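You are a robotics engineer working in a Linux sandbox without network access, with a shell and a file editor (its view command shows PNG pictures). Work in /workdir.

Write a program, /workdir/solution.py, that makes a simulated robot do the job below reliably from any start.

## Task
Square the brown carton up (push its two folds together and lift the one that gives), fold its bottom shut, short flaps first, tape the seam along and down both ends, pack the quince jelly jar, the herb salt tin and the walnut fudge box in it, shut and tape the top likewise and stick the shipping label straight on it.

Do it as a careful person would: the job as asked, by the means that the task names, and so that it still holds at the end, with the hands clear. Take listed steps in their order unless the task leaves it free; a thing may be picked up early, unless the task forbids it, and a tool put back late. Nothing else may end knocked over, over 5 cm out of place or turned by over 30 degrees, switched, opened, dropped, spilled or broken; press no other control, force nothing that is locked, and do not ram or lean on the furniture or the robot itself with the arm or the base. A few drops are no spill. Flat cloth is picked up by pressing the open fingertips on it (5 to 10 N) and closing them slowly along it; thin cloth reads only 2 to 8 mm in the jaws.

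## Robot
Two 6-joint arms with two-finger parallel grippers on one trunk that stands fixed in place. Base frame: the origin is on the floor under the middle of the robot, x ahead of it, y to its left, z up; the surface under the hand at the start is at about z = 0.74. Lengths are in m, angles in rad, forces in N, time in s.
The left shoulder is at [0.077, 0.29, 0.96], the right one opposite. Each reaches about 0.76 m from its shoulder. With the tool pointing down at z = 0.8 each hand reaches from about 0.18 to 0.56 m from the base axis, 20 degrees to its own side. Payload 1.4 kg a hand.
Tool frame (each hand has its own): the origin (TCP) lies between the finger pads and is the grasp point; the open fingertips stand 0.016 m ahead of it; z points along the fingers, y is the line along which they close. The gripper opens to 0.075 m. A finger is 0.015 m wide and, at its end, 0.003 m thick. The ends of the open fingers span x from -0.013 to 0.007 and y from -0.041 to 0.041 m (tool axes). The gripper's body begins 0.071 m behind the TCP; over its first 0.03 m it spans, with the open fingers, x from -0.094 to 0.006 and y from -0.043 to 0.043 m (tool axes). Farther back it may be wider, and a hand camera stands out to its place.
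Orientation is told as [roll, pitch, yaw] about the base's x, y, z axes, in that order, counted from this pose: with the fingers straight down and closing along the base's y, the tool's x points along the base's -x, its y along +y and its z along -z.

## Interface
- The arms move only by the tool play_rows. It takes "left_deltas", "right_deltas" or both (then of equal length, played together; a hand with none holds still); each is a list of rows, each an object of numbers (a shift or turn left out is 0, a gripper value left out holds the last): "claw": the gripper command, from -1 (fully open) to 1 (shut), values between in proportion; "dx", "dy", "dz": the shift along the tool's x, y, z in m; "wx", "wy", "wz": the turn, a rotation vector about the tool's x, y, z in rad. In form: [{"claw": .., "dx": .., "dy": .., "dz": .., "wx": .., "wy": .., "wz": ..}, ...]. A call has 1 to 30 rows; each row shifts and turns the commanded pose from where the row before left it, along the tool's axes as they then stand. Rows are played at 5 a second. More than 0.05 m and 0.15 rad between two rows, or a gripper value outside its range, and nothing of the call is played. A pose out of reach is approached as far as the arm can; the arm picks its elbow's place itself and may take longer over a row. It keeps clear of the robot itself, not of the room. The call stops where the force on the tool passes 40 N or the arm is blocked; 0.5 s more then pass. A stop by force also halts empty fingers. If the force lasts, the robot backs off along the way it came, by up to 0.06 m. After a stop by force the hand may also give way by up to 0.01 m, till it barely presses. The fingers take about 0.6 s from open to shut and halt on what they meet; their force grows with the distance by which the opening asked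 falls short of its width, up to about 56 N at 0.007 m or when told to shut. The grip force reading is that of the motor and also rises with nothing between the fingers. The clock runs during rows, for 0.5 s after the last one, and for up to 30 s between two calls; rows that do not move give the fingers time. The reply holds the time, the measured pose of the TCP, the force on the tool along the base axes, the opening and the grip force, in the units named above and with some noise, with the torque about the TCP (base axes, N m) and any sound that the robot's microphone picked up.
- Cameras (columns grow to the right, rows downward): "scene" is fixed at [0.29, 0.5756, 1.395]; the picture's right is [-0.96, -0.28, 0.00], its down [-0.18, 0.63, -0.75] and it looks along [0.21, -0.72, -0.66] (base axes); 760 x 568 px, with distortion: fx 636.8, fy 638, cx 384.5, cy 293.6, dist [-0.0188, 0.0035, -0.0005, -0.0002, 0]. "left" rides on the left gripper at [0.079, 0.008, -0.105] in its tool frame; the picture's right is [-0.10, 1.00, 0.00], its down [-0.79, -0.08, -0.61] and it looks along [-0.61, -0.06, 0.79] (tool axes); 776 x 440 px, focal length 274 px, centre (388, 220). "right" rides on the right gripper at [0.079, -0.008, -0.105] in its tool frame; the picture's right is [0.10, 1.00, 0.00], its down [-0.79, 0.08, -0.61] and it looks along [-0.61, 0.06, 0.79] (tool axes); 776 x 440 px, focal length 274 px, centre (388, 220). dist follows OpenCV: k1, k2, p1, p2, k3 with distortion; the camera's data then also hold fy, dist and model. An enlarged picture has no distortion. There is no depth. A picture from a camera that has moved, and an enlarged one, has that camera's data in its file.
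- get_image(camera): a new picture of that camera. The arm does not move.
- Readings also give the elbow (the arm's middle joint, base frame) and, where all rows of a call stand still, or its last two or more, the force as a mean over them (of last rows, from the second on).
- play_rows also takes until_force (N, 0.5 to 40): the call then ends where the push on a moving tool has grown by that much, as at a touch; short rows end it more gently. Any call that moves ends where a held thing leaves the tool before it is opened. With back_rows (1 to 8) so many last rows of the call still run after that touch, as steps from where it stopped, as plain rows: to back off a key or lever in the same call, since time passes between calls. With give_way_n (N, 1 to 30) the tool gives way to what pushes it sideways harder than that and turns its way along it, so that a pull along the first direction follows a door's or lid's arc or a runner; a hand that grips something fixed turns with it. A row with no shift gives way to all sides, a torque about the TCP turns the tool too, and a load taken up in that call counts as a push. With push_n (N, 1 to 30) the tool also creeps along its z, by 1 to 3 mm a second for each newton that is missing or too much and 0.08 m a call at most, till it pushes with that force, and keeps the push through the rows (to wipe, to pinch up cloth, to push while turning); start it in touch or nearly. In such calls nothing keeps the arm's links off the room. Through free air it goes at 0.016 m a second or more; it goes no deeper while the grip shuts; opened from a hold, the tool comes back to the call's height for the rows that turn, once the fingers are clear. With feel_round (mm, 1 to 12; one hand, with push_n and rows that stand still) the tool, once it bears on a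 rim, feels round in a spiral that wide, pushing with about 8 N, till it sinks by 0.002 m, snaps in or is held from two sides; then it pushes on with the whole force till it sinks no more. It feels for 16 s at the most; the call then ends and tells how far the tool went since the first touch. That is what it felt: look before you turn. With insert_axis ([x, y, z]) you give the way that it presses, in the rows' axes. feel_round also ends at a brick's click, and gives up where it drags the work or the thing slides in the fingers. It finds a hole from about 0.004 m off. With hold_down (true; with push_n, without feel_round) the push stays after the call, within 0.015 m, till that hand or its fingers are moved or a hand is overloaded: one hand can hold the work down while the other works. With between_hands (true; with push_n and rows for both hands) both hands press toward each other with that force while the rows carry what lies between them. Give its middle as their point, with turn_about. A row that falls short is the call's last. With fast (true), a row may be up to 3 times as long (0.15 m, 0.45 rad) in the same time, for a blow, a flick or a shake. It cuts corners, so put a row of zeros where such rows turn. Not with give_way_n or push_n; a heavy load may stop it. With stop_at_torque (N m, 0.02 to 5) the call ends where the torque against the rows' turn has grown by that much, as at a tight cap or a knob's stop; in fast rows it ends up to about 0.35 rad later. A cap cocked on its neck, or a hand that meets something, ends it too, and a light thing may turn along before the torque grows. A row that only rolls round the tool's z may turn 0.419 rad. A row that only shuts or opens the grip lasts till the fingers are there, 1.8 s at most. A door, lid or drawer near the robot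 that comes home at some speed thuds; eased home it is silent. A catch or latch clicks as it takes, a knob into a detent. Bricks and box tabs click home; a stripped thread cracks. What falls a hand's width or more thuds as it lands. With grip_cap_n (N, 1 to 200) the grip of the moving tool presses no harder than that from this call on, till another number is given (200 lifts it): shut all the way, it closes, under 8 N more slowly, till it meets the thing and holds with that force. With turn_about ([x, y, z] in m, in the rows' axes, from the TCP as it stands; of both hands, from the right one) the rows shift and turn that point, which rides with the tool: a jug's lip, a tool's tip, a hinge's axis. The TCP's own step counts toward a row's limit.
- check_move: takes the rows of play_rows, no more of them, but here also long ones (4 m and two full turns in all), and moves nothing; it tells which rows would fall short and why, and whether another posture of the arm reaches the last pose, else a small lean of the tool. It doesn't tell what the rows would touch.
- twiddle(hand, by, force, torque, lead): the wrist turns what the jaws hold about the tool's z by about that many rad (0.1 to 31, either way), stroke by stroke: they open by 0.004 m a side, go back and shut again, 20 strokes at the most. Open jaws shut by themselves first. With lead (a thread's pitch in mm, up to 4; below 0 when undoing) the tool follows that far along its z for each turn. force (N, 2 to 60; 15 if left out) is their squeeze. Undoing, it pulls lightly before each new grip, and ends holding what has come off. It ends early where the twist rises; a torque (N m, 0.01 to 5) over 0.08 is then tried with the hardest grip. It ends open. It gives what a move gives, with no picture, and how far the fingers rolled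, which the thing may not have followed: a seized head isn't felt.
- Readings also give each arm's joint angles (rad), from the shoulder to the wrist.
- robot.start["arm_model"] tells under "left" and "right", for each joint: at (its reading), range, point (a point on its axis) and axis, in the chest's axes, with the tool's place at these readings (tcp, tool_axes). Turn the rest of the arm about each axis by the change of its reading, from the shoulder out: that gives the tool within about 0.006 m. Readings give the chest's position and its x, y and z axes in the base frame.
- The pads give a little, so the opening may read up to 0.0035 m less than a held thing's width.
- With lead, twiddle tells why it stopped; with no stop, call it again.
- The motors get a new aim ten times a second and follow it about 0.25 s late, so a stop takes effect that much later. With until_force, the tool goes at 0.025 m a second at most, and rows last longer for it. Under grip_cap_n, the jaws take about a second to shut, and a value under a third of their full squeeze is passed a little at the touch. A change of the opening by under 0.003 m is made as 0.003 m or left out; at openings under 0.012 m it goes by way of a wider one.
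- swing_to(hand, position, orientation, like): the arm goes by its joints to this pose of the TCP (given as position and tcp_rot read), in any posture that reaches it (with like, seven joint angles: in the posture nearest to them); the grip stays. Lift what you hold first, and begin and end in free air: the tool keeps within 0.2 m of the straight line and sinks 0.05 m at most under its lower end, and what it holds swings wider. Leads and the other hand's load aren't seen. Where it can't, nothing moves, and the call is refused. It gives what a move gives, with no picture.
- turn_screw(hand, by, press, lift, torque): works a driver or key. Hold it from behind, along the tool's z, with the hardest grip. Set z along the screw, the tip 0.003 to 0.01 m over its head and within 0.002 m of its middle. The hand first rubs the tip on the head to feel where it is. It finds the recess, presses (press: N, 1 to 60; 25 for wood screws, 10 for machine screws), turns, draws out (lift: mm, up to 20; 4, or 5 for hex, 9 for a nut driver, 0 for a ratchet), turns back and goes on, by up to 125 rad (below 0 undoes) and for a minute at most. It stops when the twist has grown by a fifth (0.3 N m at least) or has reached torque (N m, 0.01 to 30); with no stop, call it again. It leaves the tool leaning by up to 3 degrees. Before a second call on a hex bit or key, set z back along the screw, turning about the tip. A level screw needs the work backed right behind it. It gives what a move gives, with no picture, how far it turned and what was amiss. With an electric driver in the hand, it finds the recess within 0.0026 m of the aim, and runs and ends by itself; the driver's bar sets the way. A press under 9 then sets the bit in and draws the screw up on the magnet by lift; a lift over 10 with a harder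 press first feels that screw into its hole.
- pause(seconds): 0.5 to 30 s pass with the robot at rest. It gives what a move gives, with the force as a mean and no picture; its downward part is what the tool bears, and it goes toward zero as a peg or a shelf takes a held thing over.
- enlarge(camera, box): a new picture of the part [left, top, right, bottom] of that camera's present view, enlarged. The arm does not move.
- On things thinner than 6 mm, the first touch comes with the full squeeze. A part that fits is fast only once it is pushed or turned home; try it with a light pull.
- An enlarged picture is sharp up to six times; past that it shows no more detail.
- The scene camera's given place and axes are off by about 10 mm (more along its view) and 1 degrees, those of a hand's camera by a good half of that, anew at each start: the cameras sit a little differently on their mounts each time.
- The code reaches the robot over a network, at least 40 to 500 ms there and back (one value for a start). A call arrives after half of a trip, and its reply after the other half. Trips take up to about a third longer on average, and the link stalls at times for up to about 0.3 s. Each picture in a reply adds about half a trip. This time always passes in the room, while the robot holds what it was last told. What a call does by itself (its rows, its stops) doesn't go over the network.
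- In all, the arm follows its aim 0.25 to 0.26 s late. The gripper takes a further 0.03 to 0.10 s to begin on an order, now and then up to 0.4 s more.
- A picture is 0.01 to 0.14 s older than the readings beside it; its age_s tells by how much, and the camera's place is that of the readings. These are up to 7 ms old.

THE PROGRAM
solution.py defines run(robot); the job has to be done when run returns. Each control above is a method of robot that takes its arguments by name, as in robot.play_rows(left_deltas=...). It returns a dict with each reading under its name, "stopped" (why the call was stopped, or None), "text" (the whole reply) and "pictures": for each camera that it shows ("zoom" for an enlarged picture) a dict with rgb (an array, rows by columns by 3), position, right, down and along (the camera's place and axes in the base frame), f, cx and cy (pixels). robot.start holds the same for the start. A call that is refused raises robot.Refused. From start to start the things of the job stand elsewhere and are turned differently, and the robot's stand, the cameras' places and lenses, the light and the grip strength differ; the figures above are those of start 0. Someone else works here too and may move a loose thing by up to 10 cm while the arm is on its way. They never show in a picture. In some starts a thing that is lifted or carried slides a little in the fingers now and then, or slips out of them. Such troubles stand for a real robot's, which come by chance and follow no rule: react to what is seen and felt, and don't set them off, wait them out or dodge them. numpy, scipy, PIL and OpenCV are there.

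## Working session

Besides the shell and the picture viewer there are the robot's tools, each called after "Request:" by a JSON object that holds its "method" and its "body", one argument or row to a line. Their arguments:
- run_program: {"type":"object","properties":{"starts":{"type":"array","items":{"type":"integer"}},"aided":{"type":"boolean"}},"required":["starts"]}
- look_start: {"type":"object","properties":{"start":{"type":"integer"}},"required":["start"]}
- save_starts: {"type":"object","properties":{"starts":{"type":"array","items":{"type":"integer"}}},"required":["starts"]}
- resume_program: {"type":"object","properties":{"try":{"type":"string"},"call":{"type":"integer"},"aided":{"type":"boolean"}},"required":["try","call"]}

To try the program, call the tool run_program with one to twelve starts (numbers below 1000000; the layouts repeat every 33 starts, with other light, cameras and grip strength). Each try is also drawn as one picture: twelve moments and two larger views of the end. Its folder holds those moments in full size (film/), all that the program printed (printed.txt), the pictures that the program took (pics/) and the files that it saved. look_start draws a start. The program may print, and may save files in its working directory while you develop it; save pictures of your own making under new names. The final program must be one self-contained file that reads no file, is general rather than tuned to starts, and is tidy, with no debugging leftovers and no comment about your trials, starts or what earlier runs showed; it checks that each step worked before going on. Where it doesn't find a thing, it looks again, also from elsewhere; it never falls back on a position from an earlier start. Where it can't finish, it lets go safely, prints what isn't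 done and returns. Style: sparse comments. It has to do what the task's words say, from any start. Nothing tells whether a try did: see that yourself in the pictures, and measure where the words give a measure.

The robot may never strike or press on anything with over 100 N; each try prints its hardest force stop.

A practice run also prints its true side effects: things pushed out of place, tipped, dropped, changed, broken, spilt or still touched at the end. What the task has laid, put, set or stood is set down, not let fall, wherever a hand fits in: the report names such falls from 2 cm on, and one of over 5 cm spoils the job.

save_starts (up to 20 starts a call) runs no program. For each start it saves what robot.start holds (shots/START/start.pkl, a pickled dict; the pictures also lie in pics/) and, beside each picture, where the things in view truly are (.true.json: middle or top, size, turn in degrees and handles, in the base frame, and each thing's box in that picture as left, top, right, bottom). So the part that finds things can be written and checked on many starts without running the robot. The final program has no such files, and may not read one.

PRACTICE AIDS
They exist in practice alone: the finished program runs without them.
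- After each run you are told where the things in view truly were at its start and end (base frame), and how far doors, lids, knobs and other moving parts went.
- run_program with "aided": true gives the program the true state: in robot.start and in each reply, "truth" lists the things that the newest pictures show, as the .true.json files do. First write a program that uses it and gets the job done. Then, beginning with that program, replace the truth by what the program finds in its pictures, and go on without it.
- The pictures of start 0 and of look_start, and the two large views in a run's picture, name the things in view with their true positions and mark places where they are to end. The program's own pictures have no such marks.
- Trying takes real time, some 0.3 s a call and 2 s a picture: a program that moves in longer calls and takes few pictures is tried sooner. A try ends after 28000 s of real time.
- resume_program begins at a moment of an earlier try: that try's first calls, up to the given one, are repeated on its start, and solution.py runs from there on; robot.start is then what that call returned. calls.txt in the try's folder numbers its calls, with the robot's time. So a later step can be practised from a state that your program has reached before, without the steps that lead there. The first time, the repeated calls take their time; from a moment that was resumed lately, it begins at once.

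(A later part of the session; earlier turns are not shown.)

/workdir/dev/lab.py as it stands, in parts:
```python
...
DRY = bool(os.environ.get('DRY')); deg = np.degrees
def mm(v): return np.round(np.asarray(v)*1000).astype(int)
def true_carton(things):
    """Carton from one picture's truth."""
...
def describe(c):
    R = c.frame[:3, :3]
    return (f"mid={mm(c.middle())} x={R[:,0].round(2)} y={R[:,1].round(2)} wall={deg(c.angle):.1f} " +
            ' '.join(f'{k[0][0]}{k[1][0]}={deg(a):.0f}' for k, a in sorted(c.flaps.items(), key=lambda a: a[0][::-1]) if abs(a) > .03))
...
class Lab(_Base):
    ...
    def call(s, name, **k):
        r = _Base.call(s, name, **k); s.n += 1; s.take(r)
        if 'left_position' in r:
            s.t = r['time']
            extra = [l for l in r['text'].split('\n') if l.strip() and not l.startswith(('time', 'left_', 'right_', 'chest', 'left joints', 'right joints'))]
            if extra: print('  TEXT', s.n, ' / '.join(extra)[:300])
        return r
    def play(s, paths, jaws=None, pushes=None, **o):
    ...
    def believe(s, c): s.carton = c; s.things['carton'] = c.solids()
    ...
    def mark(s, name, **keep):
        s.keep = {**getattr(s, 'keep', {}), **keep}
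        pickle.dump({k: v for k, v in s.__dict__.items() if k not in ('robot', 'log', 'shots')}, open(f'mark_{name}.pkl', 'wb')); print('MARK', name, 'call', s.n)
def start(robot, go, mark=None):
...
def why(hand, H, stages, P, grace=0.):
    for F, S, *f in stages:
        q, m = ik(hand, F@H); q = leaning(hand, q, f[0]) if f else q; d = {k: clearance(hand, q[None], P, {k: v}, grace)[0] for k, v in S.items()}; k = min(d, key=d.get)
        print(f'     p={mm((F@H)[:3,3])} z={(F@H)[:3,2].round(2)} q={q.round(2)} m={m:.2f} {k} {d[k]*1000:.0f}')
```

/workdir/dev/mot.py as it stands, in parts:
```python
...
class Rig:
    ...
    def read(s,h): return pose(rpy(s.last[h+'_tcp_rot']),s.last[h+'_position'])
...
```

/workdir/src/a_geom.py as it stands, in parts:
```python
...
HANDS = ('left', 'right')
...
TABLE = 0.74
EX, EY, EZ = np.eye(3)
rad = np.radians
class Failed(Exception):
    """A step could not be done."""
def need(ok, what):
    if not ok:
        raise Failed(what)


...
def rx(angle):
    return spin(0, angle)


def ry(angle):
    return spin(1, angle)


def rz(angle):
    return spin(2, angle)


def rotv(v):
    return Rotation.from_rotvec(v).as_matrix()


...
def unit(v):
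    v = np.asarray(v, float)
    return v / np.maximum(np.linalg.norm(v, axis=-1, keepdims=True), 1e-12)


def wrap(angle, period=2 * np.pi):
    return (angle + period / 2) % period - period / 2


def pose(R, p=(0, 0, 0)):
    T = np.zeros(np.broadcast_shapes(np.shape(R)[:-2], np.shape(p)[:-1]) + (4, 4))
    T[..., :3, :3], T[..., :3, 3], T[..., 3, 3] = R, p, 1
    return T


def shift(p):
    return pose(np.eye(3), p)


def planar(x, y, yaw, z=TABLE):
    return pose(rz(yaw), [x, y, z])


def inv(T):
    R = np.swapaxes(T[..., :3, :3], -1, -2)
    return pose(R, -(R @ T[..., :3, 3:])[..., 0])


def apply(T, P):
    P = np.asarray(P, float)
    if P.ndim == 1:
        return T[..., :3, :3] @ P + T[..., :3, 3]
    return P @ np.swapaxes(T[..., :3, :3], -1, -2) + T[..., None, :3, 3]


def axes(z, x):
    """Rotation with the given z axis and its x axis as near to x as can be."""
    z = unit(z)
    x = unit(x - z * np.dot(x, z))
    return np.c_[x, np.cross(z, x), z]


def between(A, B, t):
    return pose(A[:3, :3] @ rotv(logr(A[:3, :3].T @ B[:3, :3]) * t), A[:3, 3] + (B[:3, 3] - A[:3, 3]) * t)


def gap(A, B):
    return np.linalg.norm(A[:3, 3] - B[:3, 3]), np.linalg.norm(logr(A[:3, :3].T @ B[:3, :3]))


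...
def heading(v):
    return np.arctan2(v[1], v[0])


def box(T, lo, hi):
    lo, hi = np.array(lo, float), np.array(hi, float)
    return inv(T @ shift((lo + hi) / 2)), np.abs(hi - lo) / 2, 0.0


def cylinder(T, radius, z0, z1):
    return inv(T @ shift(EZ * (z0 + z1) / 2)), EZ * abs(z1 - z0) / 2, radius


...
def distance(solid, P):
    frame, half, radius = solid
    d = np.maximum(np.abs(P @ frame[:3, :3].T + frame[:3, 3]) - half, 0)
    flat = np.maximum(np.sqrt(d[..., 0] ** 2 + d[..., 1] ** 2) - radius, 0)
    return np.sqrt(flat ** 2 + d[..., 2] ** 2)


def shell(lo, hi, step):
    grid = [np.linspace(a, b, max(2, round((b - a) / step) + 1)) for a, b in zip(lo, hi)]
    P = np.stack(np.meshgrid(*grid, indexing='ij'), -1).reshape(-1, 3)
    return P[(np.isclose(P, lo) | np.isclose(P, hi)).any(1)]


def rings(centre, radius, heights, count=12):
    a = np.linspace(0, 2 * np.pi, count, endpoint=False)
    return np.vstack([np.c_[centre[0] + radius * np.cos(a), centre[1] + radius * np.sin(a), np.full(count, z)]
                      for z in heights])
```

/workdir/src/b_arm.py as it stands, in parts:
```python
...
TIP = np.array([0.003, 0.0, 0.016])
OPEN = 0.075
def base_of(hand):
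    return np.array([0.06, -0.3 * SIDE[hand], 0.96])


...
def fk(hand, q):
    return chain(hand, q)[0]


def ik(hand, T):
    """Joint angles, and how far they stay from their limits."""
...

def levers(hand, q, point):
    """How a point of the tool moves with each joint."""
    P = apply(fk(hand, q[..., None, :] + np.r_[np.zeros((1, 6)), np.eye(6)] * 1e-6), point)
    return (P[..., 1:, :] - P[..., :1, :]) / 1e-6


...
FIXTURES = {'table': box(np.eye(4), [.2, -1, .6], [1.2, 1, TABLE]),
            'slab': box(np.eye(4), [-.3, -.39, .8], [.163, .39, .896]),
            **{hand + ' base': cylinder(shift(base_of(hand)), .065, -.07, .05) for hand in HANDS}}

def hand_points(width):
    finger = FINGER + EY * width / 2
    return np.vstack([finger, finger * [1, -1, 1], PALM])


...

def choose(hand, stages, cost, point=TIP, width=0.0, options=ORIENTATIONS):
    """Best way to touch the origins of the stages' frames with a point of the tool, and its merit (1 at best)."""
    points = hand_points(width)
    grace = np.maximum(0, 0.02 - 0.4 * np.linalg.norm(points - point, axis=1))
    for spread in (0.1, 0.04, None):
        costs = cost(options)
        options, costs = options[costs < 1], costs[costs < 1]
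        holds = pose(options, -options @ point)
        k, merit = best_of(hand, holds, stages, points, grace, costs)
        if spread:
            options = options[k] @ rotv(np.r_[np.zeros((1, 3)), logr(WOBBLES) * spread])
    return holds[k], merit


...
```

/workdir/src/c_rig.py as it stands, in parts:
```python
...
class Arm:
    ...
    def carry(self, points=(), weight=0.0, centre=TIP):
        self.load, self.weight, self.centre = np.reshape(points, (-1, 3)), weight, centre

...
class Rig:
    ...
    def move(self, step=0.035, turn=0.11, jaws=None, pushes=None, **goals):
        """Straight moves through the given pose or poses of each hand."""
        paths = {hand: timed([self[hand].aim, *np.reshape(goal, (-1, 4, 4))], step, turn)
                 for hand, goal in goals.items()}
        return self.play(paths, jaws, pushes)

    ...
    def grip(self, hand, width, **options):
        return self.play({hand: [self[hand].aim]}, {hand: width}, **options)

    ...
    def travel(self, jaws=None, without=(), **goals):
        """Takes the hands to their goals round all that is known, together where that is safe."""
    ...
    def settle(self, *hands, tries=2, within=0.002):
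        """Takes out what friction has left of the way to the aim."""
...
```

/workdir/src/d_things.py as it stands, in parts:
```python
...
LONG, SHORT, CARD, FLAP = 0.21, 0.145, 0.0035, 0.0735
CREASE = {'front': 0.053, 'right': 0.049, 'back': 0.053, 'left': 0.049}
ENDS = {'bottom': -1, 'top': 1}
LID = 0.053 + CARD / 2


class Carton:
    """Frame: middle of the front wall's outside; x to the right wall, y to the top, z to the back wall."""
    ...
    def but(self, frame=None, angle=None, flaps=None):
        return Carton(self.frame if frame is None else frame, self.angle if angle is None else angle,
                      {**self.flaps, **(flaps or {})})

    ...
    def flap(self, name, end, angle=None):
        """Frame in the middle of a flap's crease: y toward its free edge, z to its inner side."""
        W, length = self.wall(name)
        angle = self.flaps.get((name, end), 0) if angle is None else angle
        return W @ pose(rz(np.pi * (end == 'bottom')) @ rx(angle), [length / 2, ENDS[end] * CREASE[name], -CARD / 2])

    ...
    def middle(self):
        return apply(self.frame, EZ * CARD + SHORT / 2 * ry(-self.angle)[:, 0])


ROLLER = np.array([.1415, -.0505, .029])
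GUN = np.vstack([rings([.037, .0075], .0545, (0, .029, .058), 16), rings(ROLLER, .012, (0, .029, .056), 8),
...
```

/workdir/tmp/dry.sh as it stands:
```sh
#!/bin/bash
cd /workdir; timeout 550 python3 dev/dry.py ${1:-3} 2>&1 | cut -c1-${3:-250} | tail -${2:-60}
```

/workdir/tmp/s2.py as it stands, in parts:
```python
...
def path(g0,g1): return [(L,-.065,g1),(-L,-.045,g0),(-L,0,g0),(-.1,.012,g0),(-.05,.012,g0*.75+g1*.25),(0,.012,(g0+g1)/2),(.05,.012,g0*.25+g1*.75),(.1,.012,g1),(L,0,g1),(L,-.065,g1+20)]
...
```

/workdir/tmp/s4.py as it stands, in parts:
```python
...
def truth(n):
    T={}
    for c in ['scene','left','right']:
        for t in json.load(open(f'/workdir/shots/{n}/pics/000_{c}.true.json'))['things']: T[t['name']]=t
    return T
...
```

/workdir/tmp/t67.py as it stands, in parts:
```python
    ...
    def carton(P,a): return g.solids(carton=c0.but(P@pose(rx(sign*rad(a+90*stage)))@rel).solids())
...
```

```bash
cd /workdir; python - <<'E'
s=open('src/a_geom.py').read()
s=s.replace('''def box(T, lo, hi):''','''def grid(*values):
    """All combinations of the values, as one array for each."""
    return [v.ravel() for v in np.meshgrid(*values, indexing='ij')]


def raised(T, by):
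    return shift(EZ * by) @ T


def box(T, lo, hi):''')
open('src/a_geom.py','w').write(s)
s=open('src/d_things.py').read()
s=s.replace('''ROLLER = np''','''    def lid(self):
        """Frame on the shut 'bottom': x along the seam to the right wall, y to the back wall, z outward."""
        return pose(self.frame[:3, :3] @ rx(np.pi / 2), self.middle() - self.frame[:3, 1] * LID)

    def folded(self, front, back, short=None):
        """The same carton with its 'bottom' flaps folded by so many degrees."""
        shorts = {} if short is None else dict.fromkeys(SHORTS, rad(short))
        return self.but(flaps={FRONT: rad(front), BACK: rad(back), **shorts})


def standing(x, y, yaw, angle=np.pi / 2, packed=False):
    """The carton on end. Its upper end is called 'bottom'; the lower one is shut once it is turned for packing."""
    c = Carton(pose(rz(yaw) @ rx(-np.pi / 2)), angle, {(name, 'top'): packed * np.pi / 2 for name in CREASE})
    return c.but(shift([x, y, TABLE + (LID if packed else CREASE['front'] + FLAP)] - c.middle()) @ c.frame)


GOODS = {'box': (.11, .05, .036), 'jar': (.054, .054, .075), 'tin': (.052, .052, .06)}


def good_solids(name, T):
    x, y, z = GOODS[name]
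    return {'': box(T, [-x / 2, -y / 2, 0], [x / 2, y / 2, z]) if name == 'box' else cylinder(T, x / 2, 0, z)}


def good_points(name):
    x, y, z = GOODS[name]
    return shell([-x / 2, -y / 2, 0], [x / 2, y / 2, z], .02) if name == 'box' else rings([0, 0], x / 2, (0, z / 2, z))


ROLLER = np''').replace('''[:, 0])


    def lid''','''[:, 0])

    def lid''').replace('''LID = 0.053 + CARD / 2
''','''LID = 0.053 + CARD / 2
FRONT, BACK = ('front', 'bottom'), ('back', 'bottom')
SHORTS = (('right', 'bottom'), ('left', 'bottom'))
''')
open('src/d_things.py','w').write(s)
s=open('src/b_arm.py').read()
s=s.replace('''

def hand_points(width):''','''
TRUNK = {name: solid for name, solid in FIXTURES.items() if name != 'table'}
REST = {hand: fk(hand, np.array([0, -.1, 1.7, 1.1, 1.57, 0])) for hand in HANDS}


def hand_points(width):''')
s=s.replace('''def choose(hand,''','''def select(hand, what, options, stages, points, cost=0.0, room=0.012):
    k, merit = best_of(hand, options, stages, points, 0.0, cost, room)
    need(merit > 0.1, f'the {hand} hand finds no way to {what}')
    return k


def choose(hand,''')
open('src/b_arm.py','w').write(s)
E
cat > src/j_pack.py <<'E'
# ---------------------------------------------------------------- packing

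# For each good: its place on the carton's floor, its lean toward the middle, the tool's pitch, and the grip's place.
STOWAGE = {'box': ((0, -.038), -20, -5, .01), 'jar': ((0, .034), 12, 10, 0), 'tin': ((.067, .03), 12, 5, 0)}
SQUEEZE = {'box': 12, 'jar': 25, 'tin': 20}
WEIGHT = {'box': 1.2, 'jar': 2.2, 'tin': 1.2}
FLOOR = 2 * CARD + 0.0005


def hold_on(name, yaw, pitch, along=0.0):
    """The tool's pose on a good, with the fingertips a little under its top."""
    R = rz(rad(yaw)) @ ry(rad(pitch)) @ axes(-EZ, EX)
    depth = 0.018 if name == 'box' else 0.023
    return pose(R, rz(rad(yaw)) @ EX * along + EZ * (GOODS[name][2] - depth) - R @ TIP)


def yaws_of(name):
    return (0, 180) if name == 'box' else range(0, 360, 15)


def pick_up(rig, hand, name, plan):
    """Takes a good with the hold that plan(its frame) gives, and returns that hold."""
    arm, width = rig[hand], GOODS[name][1]
    for _ in range(4):
        G = rig.places[name]
        H = plan(G)
        rig.travel(**{hand: raised(G @ H, 0.06)}, jaws={hand: OPEN})
        G, before = rig.see_good(name, hand), G
        if gap(G, before)[0] > 0.02 or gap(G, before)[1] > 0.2:
            continue
        rig.move(**{hand: [raised(G @ H, 0.035), G @ H]}, step=0.02)
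        rig.settle(hand)
        rig.grip(hand, 0, grip_cap_n=SQUEEZE[name])
        if abs(arm.width - width) < 0.007:
            H = inv(G) @ arm.now()
            arm.carry(apply(inv(H), good_points(name)), WEIGHT[name], apply(inv(H), EZ * GOODS[name][2] / 2))
            del rig.things[name]
            return H
        rig.grip(hand, OPEN)
        rig.move(**{hand: raised(G @ H, 0.06)})
    raise Failed(f'the {name} could not be gripped')


def let_go(rig, hand, width):
    rig[hand].carry()
    rig.play({hand: [rig[hand].aim] * 4}, {hand: width}, grip_cap_n=200)


def relay(rig, name, spots):
    """The left hand brings a good to the freest of the spots."""
    yaw, pitch = grid(yaws_of(name), range(-55, 16, 10))
    holds = np.array([hold_on(name, *pair) for pair in zip(yaw, pitch)])
    points, solids = hand_points(OPEN), rig.solids('left', [name])
    spot = max(spots, key=lambda p: min(.05, *(distance(s, np.r_[p, .77]) - GOODS[name][0] / 2 for key, s in
                                               solids.items() if key != 'table')))

    def plan(G):
        stages = [(raised(G, up), solids) for up in (0, .06)]
        return holds[select('left', f'take the {name}', holds, stages, points, np.abs(pitch + 20) * .004)]

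    H = pick_up(rig, 'left', name, plan)
    turns = pose(rz(rad(np.arange(0, 360, 10))))
    G = planar(*spot, 0)
    cost = np.abs(ik('left', G @ turns @ H)[0][:, 5]) * 0.1
    G = G @ turns[select('left', f'put the {name} down', turns @ H, [(raised(G, up), solids) for up in (0, .06)],
                         points, cost)]
    rig.move(left=raised(rig['left'].aim, 0.03), step=0.02)
    rig.travel(left=raised(G @ H, 0.03))
    rig.move(left=raised(G @ H, -0.002), step=0.01)
    let_go(rig, 'left', OPEN)
    rig.move(left=raised(G @ H, 0.06))
    rig.note_good(name, G)


def stow(rig, name):
    """The right hand sets a good down in the carton, leaning so that the hand stays clear of the walls."""
    (x, y), lean, pitch, along = STOWAGE[name]
    holds = np.array([hold_on(name, yaw, pitch, along) for yaw in yaws_of(name)])

    def plan(G):
        stages = [(raised(G, up), rig.solids('right', [name])) for up in (0, .06)]
        cost = np.abs(ik('right', G @ holds)[0][:, 5] - 0.6) * 0.1
        return holds[select('right', f'take the {name}', holds, stages, hand_points(OPEN), cost)]

    pick_up(rig, 'right', name, plan)
    rig.move(right=raised(rig['right'].aim, 0.03), step=0.02)
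    lid = rig.see_carton(rig.carton).lid()
    floor = planar(*lid[:2, 3], heading(lid[:3, 0]), TABLE + FLOOR) @ shift([x, y, 0])
    edge = -np.sign(y) * GOODS[name][1] / 2 * EY
    goal = floor @ shift(edge) @ pose(rx(-rad(lean))) @ shift(-edge) @ hold_on(name, 0, pitch, along)
    way = [shift(lid[:3, 1] * -y * t + EZ * up) @ goal for t, up in ((.6, .195), (.5, .13), (.2, .05), (0, .015))]
    rig.travel(right=way[0])
    rig.move(right=way[1:], step=0.025)
    rig.settle('right')
    rig.move(right=raised(goal, -0.002), step=0.008)
    let_go(rig, 'right', GOODS[name][1] + 0.01)
    rig.move(right=[goal @ shift(-EZ * 0.03), way[2], way[1], raised(way[1], 0.04)], step=0.025)


def pack(rig):
    for name in STOWAGE:
        relay(rig, name, [(.33, -.02), (.33, .02), (.37, .03), (.33, .06), (.4, .06)])
        rig.travel(left=REST['left'])
        stow(rig, name)
        rig.travel(right=REST['right'])
E
cat > src/h_carton.py <<'E'
# ---------------------------------------------------------------- handling the carton

SPOT = {False: (0.445, -0.185, rad(135)), True: (0.467, -0.19, rad(135))}


def pinches(slants, places, depth):
    """Ways to take a flap by its faces, in the flap's frame, with the slant and the place of each."""
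    slant, place, side = grid(slants, places, (-1, 1))
    z = np.c_[np.sin(rad(slant)), -np.cos(rad(slant)), 0 * slant]
    y = side[:, None] * EZ
    R = np.stack([np.cross(y, z), y, z], -1)
    return pose(R, np.c_[place, 0 * place + FLAP - depth, 0 * place] - R @ TIP), slant, place


def shift_carton(rig, goal):
    """The right hand slides the open carton to the goal by an upright flap."""
    c = rig.carton
    holds, slant, place = pinches(range(-48, 49, 8), (-.04, -.02, 0, .02, .04), .03)
    stages = [(raised(s.flap(*BACK, 0), up), rig.solids('right', carton=s.solids([BACK])))
              for s in (c, goal) for up in (0, .04)]
    H = holds[select('right', 'slide the carton', holds, stages, hand_points(.04), abs(slant) * .003 + abs(place) * 3)]
    A, B = c.flap(*BACK, 0) @ H, goal.flap(*BACK, 0) @ H
    rig.travel(right=raised(A, 0.045), jaws={'right': 0.05})
    rig.move(right=A, step=0.02)
    rig.settle('right')
    rig.play({'right': [A] * 5}, {'right': [.03, .015, .005, 0]})
    need(rig['right'].width > 0.0008, 'the flap is not between the fingers')
    rig.move(right=[raised(between(A, B, t), 0.003) for t in (.2, .8)] + [B], step=0.015, turn=0.07)
    rig.settle('right')
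    rig.play({'right': [B] * 4}, {'right': 0.04})
    rig.move(right=raised(B, 0.045))
    return rig.see_carton(goal)
E
cat >> dev/lab.py <<'E'
def canon(c, packed=None):
    """True carton relabelled so that its upper end is 'bottom' and x points to the left."""
    if abs(c.frame[2,1])<.7: return c
    M=c.middle(); R=c.frame[:3,:3]; fl=dict(c.flaps); ang=c.angle; sw={'front':'back','back':'front','left':'right','right':'left','top':'bottom','bottom':'top'}
    if R[2,1]>0: R=R@rx(np.pi); ang=np.pi-ang; fl={(sw[n] if n in('front','back') else n,sw[e]):a for (n,e),a in fl.items()}
    if R[1,0]<0: R=R@ry(np.pi); fl={(sw[n],e):a for (n,e),a in fl.items()}
    n=Carton(pose(R),ang,fl); return n.but(shift(M-n.middle())@n.frame)
def _see_carton(s, expect, *a, **k):
    s.believe(expect)
    if not DRY:
        for cam in ('scene','right','left'):
            s.call('get_image', camera=cam); c=true_carton(s.newest)
            if c is not None: c=canon(c); s.believe(expect.but(c.frame,c.angle,c.flaps)); break
    print(f'[{s.n} {getattr(s,"t",0):.0f}s]', sys._getframe(1).f_code.co_name, describe(s.carton)); return s.carton
def _note_good(s, name, G): s.places[name]=G; s.things[name]=good_solids(name,G)
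def _see_good(s, name, hand):
    if not DRY:
        s.call('get_image', camera=hand)
        for t in s.newest:
            if t['name'].split()[-1]==name:
                G=planar(*t['centre'][:2],rad(t['yaw'])); y0=heading(s.places[name][:3,0]); y=y0+wrap(rad(t['yaw'])-y0,np.pi)*(name=='box')
                print('   good',name,t['centre'],t['yaw'],t['tilt'],'off',mm(G[:2,3]-s.places[name][:2,3])); s.note_good(name,planar(*t['centre'][:2],y))
    return s.places[name]
Lab.see_carton=_see_carton; Lab.note_good=_note_good; Lab.see_good=_see_good
_best_of=best_of
def best_of(hand, options, *a, **k):
    i,m=_best_of(hand,options,*a,**k); f=sys._getframe(1)
    if f.f_code.co_name=='select' or (f.f_code.co_name=='choose' and f.f_locals['spread'] is None):
        T=a[0][0][0]@options[i]; print(f"  {hand[0]} {f.f_locals.get('what',sys._getframe(2).f_code.co_name)}: m={m:.2f} k={i} z={T[:3,2].round(2)} x={T[:3,0].round(1)}")
        if m<.3: why(hand,options[i],a[0],a[1])
    return i,m
E
cat > solution.py <<'E'
import sys; sys.path.insert(0,'/workdir/dev')
from lab import *
def run(robot): start(robot,go,'/workdir/runs/066_start3/mark_side.pkl')
def go(g):
    g.places={}
    for k,t in g.truth.items():
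        if k.split()[-1] in GOODS: g.note_good(k.split()[-1],planar(*t['centre'][:2],rad(t['yaw'])))
    g.believe(canon(g.carton)); g.travel(left=REST['left']); 
    shift_carton(g,standing(*SPOT[True],g.carton.angle,True)); g.travel(right=REST['right']); g.mark('placed')
    pack(g); g.call('get_image',camera='scene'); g.see_carton(g.carton)
    print([(t['name'][-4:],mm(apply(inv(g.carton.lid()),t['centre'])),t['tilt']) for t in g.newest if t['name'].split()[-1] in GOODS]); g.mark('packed')
E
bash tmp/dry.sh 3 70 200
```

```text
  r slide the carton: m=1.00 k=55 z=[ 0.05 -0.13 -0.99] x=[-0.4  0.9 -0.1]
  CLOSE 220 {'r:(back, bottom)': 0}
FAILED the flap is not between the fingers
Traceback (most recent call last):
  File "/workdir/dev/dry.py", line 38, in <module>
    d=Dummy(int(sys.argv[1])); runpy.run_path('/workdir/solution.py')['run'](d); print('dry ok',d.t)
                               ~~~~~~~~~~~~~~~~~~~~~~~~~~~~~~~~~~~~~~~~~~~~~^^^
  File "/workdir/solution.py", line 3, in run
    def run(robot): start(robot,go,'/workdir/runs/066_start3/mark_side.pkl')
                    ~~~~~^^^^^^^^^^^^^^^^^^^^^^^^^^^^^^^^^^^^^^^^^^^^^^^^^^^
  File "/workdir/dev/lab.py", line 84, in start
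    try: go(g)
         ~~^^^
  File "/workdir/solution.py", line 9, in go
    shift_carton(g,standing(*SPOT[True],g.carton.angle,True)); g.travel(right=REST['right']); g.mark('placed')
    ~~~~~~~~~~~~^^^^^^^^^^^^^^^^^^^^^^^^^^^^^^^^^^^^^^^^^^^^^
  File "/workdir/src/h_carton.py", line 27, in shift_carton
    need(rig['right'].width > 0.0008, 'the flap is not between the fingers')
    ~~~~^^^^^^^^^^^^^^^^^^^^^^^^^^^^^^^^^^^^^^^^^^^^^^^^^^^^^^^^^^^^^^^^^^^^
  File "/workdir/src/a_geom.py", line 20, in need
    raise Failed(what)
lab.Failed: the flap is not between the fingers
```

```bash
cd /workdir; grep -h -E '^0\.0[0-9]+$' runs/044_start3/printed.txt runs/051_start3/printed.txt runs/058_start3/printed.txt; cat >> dev/lab.py <<'E'
_play=Lab.play
def _dry_play(s, paths, jaws=None, pushes=None, **o):
    r=_play(s,paths,jaws,pushes,**o)
    if DRY:
        for h,w in (jaws or {}).items():
            if np.ravel(w)[-1]==0:
                f=sys._getframe(1); W=.002
                while f:
                    if f.f_code.co_name=='pick_up': W=GOODS[f.f_locals['name']][1]
                    if 'gun' in f.f_code.co_name: W=.022
                    f=f.f_back
                s[h].width=s.robot.w[h]=W
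    elif r: print('  CUT',s.n,r)
    return r
Lab.play=_dry_play
E
bash tmp/dry.sh 3 70 200
```

```text
0.003
0.0027
0.0026
0.0218
  r slide the carton: m=1.00 k=55 z=[ 0.05 -0.13 -0.99] x=[-0.4  0.9 -0.1]
  CLOSE 220 {'r:(back, bottom)': 0}
  CLOSE 221 {'r:(back, bottom)': 0}
[225 20s] shift_carton mid=[ 467 -190  795] x=[-0.71  0.71  0.  ] y=[-0. -0. -1.] wall=92.2 bt=90 ft=90 lt=90 rt=90
MARK placed call 226
  l take the box: m=1.00 k=3 z=[ 0.19  0.38 -0.91] x=[0.4 0.8 0.4]
  CLOSE 231 {'l:box ': 0}
  l put the box down: m=0.67 k=7 z=[ 0.14  0.42 -0.9 ] x=[0.3 0.8 0.4]
  CLOSE 234 {'l:table': 0}
  r take the box: m=0.55 k=1 z=[-0.03 -0.08 -1.  ] x=[-0.3 -0.9  0.1]
  CLOSE 242 {'r:box ': 0}
[243 55s] stow mid=[ 467 -190  795] x=[-0.71  0.71  0.  ] y=[-0. -0. -1.] wall=92.2 bt=90 ft=90 lt=90 rt=90
FAILED the right hand cannot reach
Traceback (most recent call last):
  File "/workdir/dev/dry.py", line 38, in <module>
    d=Dummy(int(sys.argv[1])); runpy.run_path('/workdir/solution.py')['run'](d); print('dry ok',d.t)
                               ~~~~~~~~~~~~~~~~~~~~~~~~~~~~~~~~~~~~~~~~~~~~~^^^
  File "/workdir/solution.py", line 3, in run
    def run(robot): start(robot,go,'/workdir/runs/066_start3/mark_side.pkl')
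                    ~~~~~^^^^^^^^^^^^^^^^^^^^^^^^^^^^^^^^^^^^^^^^^^^^^^^^^^^
  File "/workdir/dev/lab.py", line 84, in start
    try: go(g)
         ~~^^^
  File "/workdir/solution.py", line 10, in go
    pack(g); g.call('get_image',camera='scene'); g.see_carton(g.carton)
    ~~~~^^^
  File "/workdir/src/j_pack.py", line 104, in pack
    stow(rig, name)
    ~~~~^^^^^^^^^^^
  File "/workdir/src/j_pack.py", line 92, in stow
    rig.travel(right=way[0])
    ~~~~~~~~~~^^^^^^^^^^^^^^
  File "/workdir/src/c_rig.py", line 174, in travel
    path = self.path_to(hand, goal, jaws.get(hand, self[hand].jaws), self.solids(hand, without))
  File "/workdir/src/c_rig.py", line 158, in path_to
    need(margin > 0, f'the {hand} hand cannot reach')
    ~~~~^^^^^^^^^^^^^^^^^^^^^^^^^^^^^^^^^^^^^^^^^^^^^
  File "/workdir/src/a_geom.py", line 20, in need
    raise Failed(what)
lab.Failed: the right hand cannot reach
```

```bash
cd /workdir; python - <<'E'
s=open('src/b_arm.py').read()
s=s.replace('''def levers(''','''def within_reach(hand, T, margin=0.12):
    """The pose, with the tool tipped away from the shoulder as far as the wrist needs it."""
    across = unit(np.cross(T[:3, 3] - base_of(hand), EZ))
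    tipped = pose(rotv(rad(np.arange(0, 60, 2.0))[:, None] * across) @ T[:3, :3], T[:3, 3])
    return tipped[np.argmax(np.minimum(ik(hand, tipped)[1], margin))]


def levers(''')
open('src/b_arm.py','w').write(s)
s=open('src/j_pack.py').read()
a=s.index("    floor = planar(*lid"); b=s.index("def pack(rig)")
s=s[:a]+'''    floor = planar(*lid[:2, 3], heading(lid[:3, 0]), TABLE + FLOOR)
    edge = -np.sign(y) * GOODS[name][1] / 2 * EY

    def over(up, part):
        T = floor @ shift(np.array([x, y * part, up]) + edge) @ pose(rx(-rad(lean) * part)) @ shift(-edge)
        return within_reach('right', T @ hold_on(name, 0, pitch, along))

    way = [over(*point) for point in ((.205, 0), (.15, 0), (.1, .3), (.06, .75), (.015, 1))]
    rig.travel(right=way[0])
    rig.move(right=way[1:], step=0.025)
    rig.settle('right')
    rig.move(right=over(-0.002, 1), step=0.008)
    let_go(rig, 'right', GOODS[name][1] + 0.01)
    rig.move(right=[over(0, 1) @ shift(-EZ * 0.03), *way[2:0:-1], over(0.18, 0)], step=0.025)


'''+s[b:]
open('src/j_pack.py','w').write(s)
E
bash tmp/dry.sh 3 70 200
```

```text
  r slide the carton: m=1.00 k=55 z=[ 0.05 -0.13 -0.99] x=[-0.4  0.9 -0.1]
  CLOSE 220 {'r:(back, bottom)': 0}
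  CLOSE 221 {'r:(back, bottom)': 0}
[225 20s] shift_carton mid=[ 467 -190  795] x=[-0.71  0.71  0.  ] y=[-0. -0. -1.] wall=92.2 bt=90 ft=90 lt=90 rt=90
MARK placed call 226
  l take the box: m=1.00 k=3 z=[ 0.19  0.38 -0.91] x=[0.4 0.8 0.4]
  CLOSE 231 {'l:box ': 0}
  l put the box down: m=0.67 k=7 z=[ 0.14  0.42 -0.9 ] x=[0.3 0.8 0.4]
  CLOSE 234 {'l:table': 0}
  r take the box: m=0.55 k=1 z=[-0.03 -0.08 -1.  ] x=[-0.3 -0.9  0.1]
  CLOSE 242 {'r:box ': 0}
[243 55s] stow mid=[ 467 -190  795] x=[-0.71  0.71  0.  ] y=[-0. -0. -1.] wall=92.2 bt=90 ft=90 lt=90 rt=90
  CLOSE 245 {'r:front': 0, 'r:(front, bottom)': -13, 'r:(right, bottom)': 1}
  CLOSE 246 {'r:front': 0, 'r:(front, bottom)': -13, 'r:(right, bottom)': 1}
  CLOSE 247 {'r:front': 0, 'r:(front, bottom)': -13, 'r:(right, bottom)': 1}
  CLOSE 248 {'r:table': 0, 'r:front': 0, 'r:(front, bottom)': -30, 'r:(front, top)': 0, 'r:(right, bottom)': 1, 'r:(right, top)': 0, 'r:(left, top)': 1}
  CLOSE 249 {'r:front': 0, 'r:(front, bottom)': -30, 'r:(right, bottom)': 1}
  CLOSE 250 {'r:front': 0, 'r:(front, bottom)': -18, 'r:(right, bottom)': 1}
  l take the jar: m=0.92 k=175 z=[ 0.18  0.18 -0.97] x=[-0.7 -0.7 -0.3]
  CLOSE 256 {'l:jar ': 0}
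  l put the jar down: m=1.00 k=18 z=[ 0.2  -0.17 -0.96] x=[-0.7  0.7 -0.3]
  CLOSE 259 {'l:table': 0}
  r take the jar: m=1.00 k=2 z=[ 0.15  0.09 -0.98] x=[-0.9 -0.5 -0.2]
  CLOSE 267 {'r:jar ': 0}
[268 104s] stow mid=[ 467 -190  795] x=[-0.71  0.71  0.  ] y=[-0. -0. -1.] wall=92.2 bt=90 ft=90 lt=90 rt=90
  CLOSE 270 {'r:back': 0, 'r:(back, bottom)': 0}
  CLOSE 271 {'r:back': 0, 'r:(back, bottom)': 0}
  CLOSE 272 {'r:back': 0, 'r:(back, bottom)': 0}
  CLOSE 273 {'r:back': 0, 'r:(back, bottom)': 0, 'r:(back, top)': 1, 'r:(left, top)': 3}
  CLOSE 274 {'r:back': 0, 'r:(back, bottom)': 0}
  CLOSE 275 {'r:back': 0, 'r:(back, bottom)': 0}
  l take the tin: m=1.00 k=84 z=[ 0.13  0.22 -0.97] x=[0.5 0.8 0.3]
  CLOSE 281 {'l:tin ': 0}
  l put the tin down: m=1.00 k=26 z=[ 0.16  0.22 -0.96] x=[0.6 0.7 0.3]
  CLOSE 284 {'l:table': 0}
  r take the tin: m=1.00 k=20 z=[ 0.08  0.03 -1.  ] x=[-0.9 -0.3 -0.1]
  CLOSE 292 {'r:tin ': 0}
[293 154s] stow mid=[ 467 -190  795] x=[-0.71  0.71  0.  ] y=[-0. -0. -1.] wall=92.2 bt=90 ft=90 lt=90 rt=90
  CLOSE 295 {'r:back': 1, 'r:(back, bottom)': 0}
  CLOSE 296 {'r:back': 1, 'r:(back, bottom)': 0}
  CLOSE 297 {'r:back': 1, 'r:(back, bottom)': 0}
  CLOSE 298 {'r:(right, top)': 0, 'r:back': 0, 'r:(back, bottom)': -5, 'r:(back, top)': 1}
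  CLOSE 299 {'r:back': 0, 'r:(back, bottom)': -5}
  CLOSE 300 {'r:back': 0, 'r:(back, bottom)': 0}
[302 172s] go mid=[ 467 -190  795] x=[-0.71  0.71  0.  ] y=[-0. -0. -1.] wall=92.2 bt=90 ft=90 lt=90 rt=90
[(' jar', array([ 156, -127,  -72]), 0), (' tin', array([ 227, -197,  -79]), 0)]
MARK packed call 302
dry ok 171.50000000000006
```

```bash
cd /workdir; sed -i 's/pose(rx(-rad(lean) \* part))/pose(rx(rad(lean) * part))/' src/j_pack.py; bash tmp/dry.sh 3 70 200 | grep -v take | grep -v put
```

```text
  r slide the carton: m=1.00 k=55 z=[ 0.05 -0.13 -0.99] x=[-0.4  0.9 -0.1]
  CLOSE 220 {'r:(back, bottom)': 0}
  CLOSE 221 {'r:(back, bottom)': 0}
[225 20s] shift_carton mid=[ 467 -190  795] x=[-0.71  0.71  0.  ] y=[-0. -0. -1.] wall=92.2 bt=90 ft=90 lt=90 rt=90
MARK placed call 226
  CLOSE 231 {'l:box ': 0}
  CLOSE 234 {'l:table': 0}
  CLOSE 242 {'r:box ': 0}
[243 55s] stow mid=[ 467 -190  795] x=[-0.71  0.71  0.  ] y=[-0. -0. -1.] wall=92.2 bt=90 ft=90 lt=90 rt=90
  CLOSE 248 {'r:(back, bottom)': 3, 'r:(left, bottom)': -4}
  CLOSE 249 {'r:(back, bottom)': 3, 'r:(left, bottom)': -4}
  CLOSE 256 {'l:jar ': 0}
  CLOSE 259 {'l:table': 0}
  CLOSE 267 {'r:jar ': 0}
[268 104s] stow mid=[ 467 -190  795] x=[-0.71  0.71  0.  ] y=[-0. -0. -1.] wall=92.2 bt=90 ft=90 lt=90 rt=90
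  CLOSE 281 {'l:tin ': 0}
  CLOSE 284 {'l:table': 0}
  CLOSE 292 {'r:tin ': 0}
[293 154s] stow mid=[ 467 -190  795] x=[-0.71  0.71  0.  ] y=[-0. -0. -1.] wall=92.2 bt=90 ft=90 lt=90 rt=90
  CLOSE 298 {'r:(front, bottom)': -3, 'r:(right, bottom)': 2}
  CLOSE 299 {'r:(front, bottom)': -3, 'r:(right, bottom)': 2}
[302 170s] go mid=[ 467 -190  795] x=[-0.71  0.71  0.  ] y=[-0. -0. -1.] wall=92.2 bt=90 ft=90 lt=90 rt=90
[(' jar', array([ 156, -127,  -72]), 0), (' tin', array([ 227, -197,  -79]), 0)]
MARK packed call 302
dry ok 170.3
```

Request:
{"method": "resume_program", "body": {
  "try": "066_start3",
  "call": 214,
  "aided": true
}}

```text
start 3: the program ran to its end; ended at 514 s after 90 calls; force stops 0; side effects: none; picture: runs/067_start3/film.png
truly, at the start (base frame, m): brown carton middle [0.445, -0.167, 0.742], turned -90.0 degrees; quince jelly jar middle [0.446, 0.01, 0.777], turned -90.0 degrees; brown carton inside top [0.398, -0.167, 0.816], turned -90.0 degrees; herb salt tin middle [0.446, 0.11, 0.77], turned -90.0 degrees; walnut fudge box middle [0.317, 0.093, 0.758], turned 64.0 degrees; shipping label middle [0.559, 0.05, 0.815], turned -90.0 degrees; brown carton left bottom flap middle [0.359, -0.135, 0.748], turned to 0.0 degrees (shut 90.0, open 0.0); brown carton front bottom flap middle [0.355, -0.167, 0.742], turned to 0.0 degrees (shut 90.0, open 0.0); brown carton left wall middle [0.445, -0.135, 0.748], turned to 2.0 degrees (shut 90.0, open 0.0); brown carton back bottom flap middle [0.355, -0.312, 0.751], turned to 0.0 degrees (shut 90.0, open 0.0); brown carton right bottom flap middle [0.359, -0.345, 0.744], turned to -0.0 degrees (shut 90.0, open 0.0); brown carton back wall middle [0.445, -0.312,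 0.751], turned to 178.0 degrees (shut 90.0, open 0.0); brown carton left top flap middle [0.532, -0.135, 0.748], turned to 0.0 degrees (shut 90.0, open 0.0); brown carton front top flap middle [0.536, -0.167, 0.742], turned to 0.0 degrees (shut 90.0, open 0.0); brown carton right wall middle [0.445, -0.345, 0.744], turned to 2.0 degrees (shut 90.0, open 0.0); label stand middle [0.589, 0.05, 0.777], turned -90.0 degrees
truly, at the end (base frame, m): brown carton middle [0.413, -0.246, 0.795], turned 135.0 degrees; herb salt tin middle [0.398, -0.165, 0.777], turned -11.0 degrees; shipping label middle [0.559, 0.05, 0.815], turned -90.0 degrees; brown carton front top flap middle [0.413, -0.246, 0.885], turned to 0.3 degrees (shut 90.0, open 0.0); brown carton right top flap middle [0.388, -0.117, 0.881], turned to 1.4 degrees (shut 90.0, open 0.0); brown carton left top flap middle [0.54, -0.267, 0.881], turned to -1.3 degrees (shut 90.0, open 0.0); brown carton back top flap middle [0.513, -0.137, 0.885], turned to 1.1 degrees (shut 90.0, open 0.0); brown carton right wall middle [0.388, -0.116, 0.795], turned to 87.8 degrees (shut 90.0, open 0.0); brown carton left wall middle [0.539, -0.266, 0.795], turned to 87.8 degrees (shut 90.0, open 0.0); brown carton front bottom flap middle [0.439, -0.22, 0.742], turned to 90.0 degrees (shut 90.0, open 0.0); brown carton back wall middle [0.514, -0.137, 0.795], turned to 92.2 degrees (shut 90.0, open 0.0); brown carton left bottom flap middle [0.512, -0.241, 0.746], turned to 89.9 degrees (shut 90.0, open 0.0); label stand middle [0.589, 0.05, 0.777], turned -90.0 degrees; red tape gun middle [0.351, -0.668, 0.769], turned 27.0 degrees
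truly, parts that move: brown carton left bottom flap turns from 90 (shut) to 0 (open) degrees: 0 at the start, 0 to 90 on the way, 89.9 at the end; brown carton front bottom flap turns from 90 (shut) to 0 (open) degrees: 0 at the start, 0 to 90.3 on the way, 90 at the end; brown carton left wall turns from 90 (shut) to 0 (open) degrees: 2 at the start, 2 to 87.8 on the way, 87.8 at the end; brown carton back bottom flap turns from 90 (shut) to 0 (open) degrees: 0 at the start, 0 to 90.3 on the way, 90.2 at the end; brown carton right bottom flap turns from 90 (shut) to 0 (open) degrees: -0 at the start, -0 to 90 on the way, 89.9 at the end; brown carton back wall turns from 90 (shut) to 0 (open) degrees: 178 at the start, 92.2 to 178 on the way, 92.2 at the end; brown carton left top flap turns from 90 (shut) to 0 (open) degrees: 0 at the start, -1.3 to 0 on the way, -1.3 at the end; brown carton front top flap turns from 90 (shut) to 0 (open) degrees: 0 at the start, -0.7 to 0.3 on the way, 0.3 at the end
  r slide the carton: m=1.00 k=55 z=[ 0.05 -0.13 -0.99] x=[-0.4  0.9 -0.1]
[225 358s] shift_carton mid=[ 463 -191  795] x=[-0.71  0.7   0.  ] y=[-0.  0. -1.] wall=92.2 bt=90 ft=90 lt=90 rt=90
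MARK placed call 226
  l take the box: m=1.00 k=3 z=[ 0.19  0.38 -0.91] x=[0.4 0.8 0.4]
   good box [0.317, 0.093, 0.758] 64.0 0 off [0 0]
  l put the box down: m=1.00 k=7 z=[ 0.14  0.4  -0.9 ] x=[0.3 0.8 0.4]
  r take the box: m=0.55 k=1 z=[-0.03 -0.08 -1.  ] x=[-0.3 -0.9  0.1]
   good box [0.329, 0.06, 0.758] 71.0 0 off [-1  0]
[245 396s] stow mid=[ 463 -191  795] x=[-0.71  0.7   0.  ] y=[ 0.  0. -1.] wall=92.2 bt=90 ft=90 lt=90 rt=90
  l take the jar: m=1.00 k=167 z=[ 0.22  0.13 -0.97] x=[-0.8 -0.5 -0.3]
   good jar [0.446, 0.01, 0.777] -90.0 0 off [0 0]
  l put the jar down: m=1.00 k=19 z=[ 0.17 -0.2  -0.97] x=[-0.6  0.7 -0.3]
  r take the jar: m=1.00 k=1 z=[ 0.16  0.07 -0.98] x=[-0.9 -0.4 -0.2]
   good jar [0.329, -0.016, 0.777] -170.0 0 off [-1  4]
[269 444s] stow mid=[ 463 -191  795] x=[-0.71  0.7   0.  ] y=[ 0.  0. -1.] wall=92.2 bt=90 ft=90 lt=90 rt=90
  l take the tin: m=1.00 k=84 z=[ 0.13  0.22 -0.97] x=[0.5 0.8 0.3]
   good tin [0.446, 0.11, 0.77] -90.0 0 off [0 0]
  l put the tin down: m=1.00 k=6 z=[-0.23 -0.13 -0.96] x=[-0.8 -0.5  0.3]
  r take the tin: m=1.00 k=10 z=[ 0.08  0.04 -1.  ] x=[-0.9 -0.5 -0.1]
   good tin [0.327, -0.021, 0.77] 60.0 0 off [-3 -1]
[296 499s] stow mid=[ 463 -191  795] x=[-0.71  0.7   0.  ] y=[ 0.  0. -1.] wall=92.2 bt=90 ft=90 lt=90 rt=90
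[304 514s] go mid=[ 463 -191  795] x=[-0.71  0.7   0.  ] y=[ 0.  0. -1.] wall=92.2 bt=90 ft=90 lt=90 rt=90
[(' tin', array([ 65,  27, -73]), 0)]
MARK packed call 304
```

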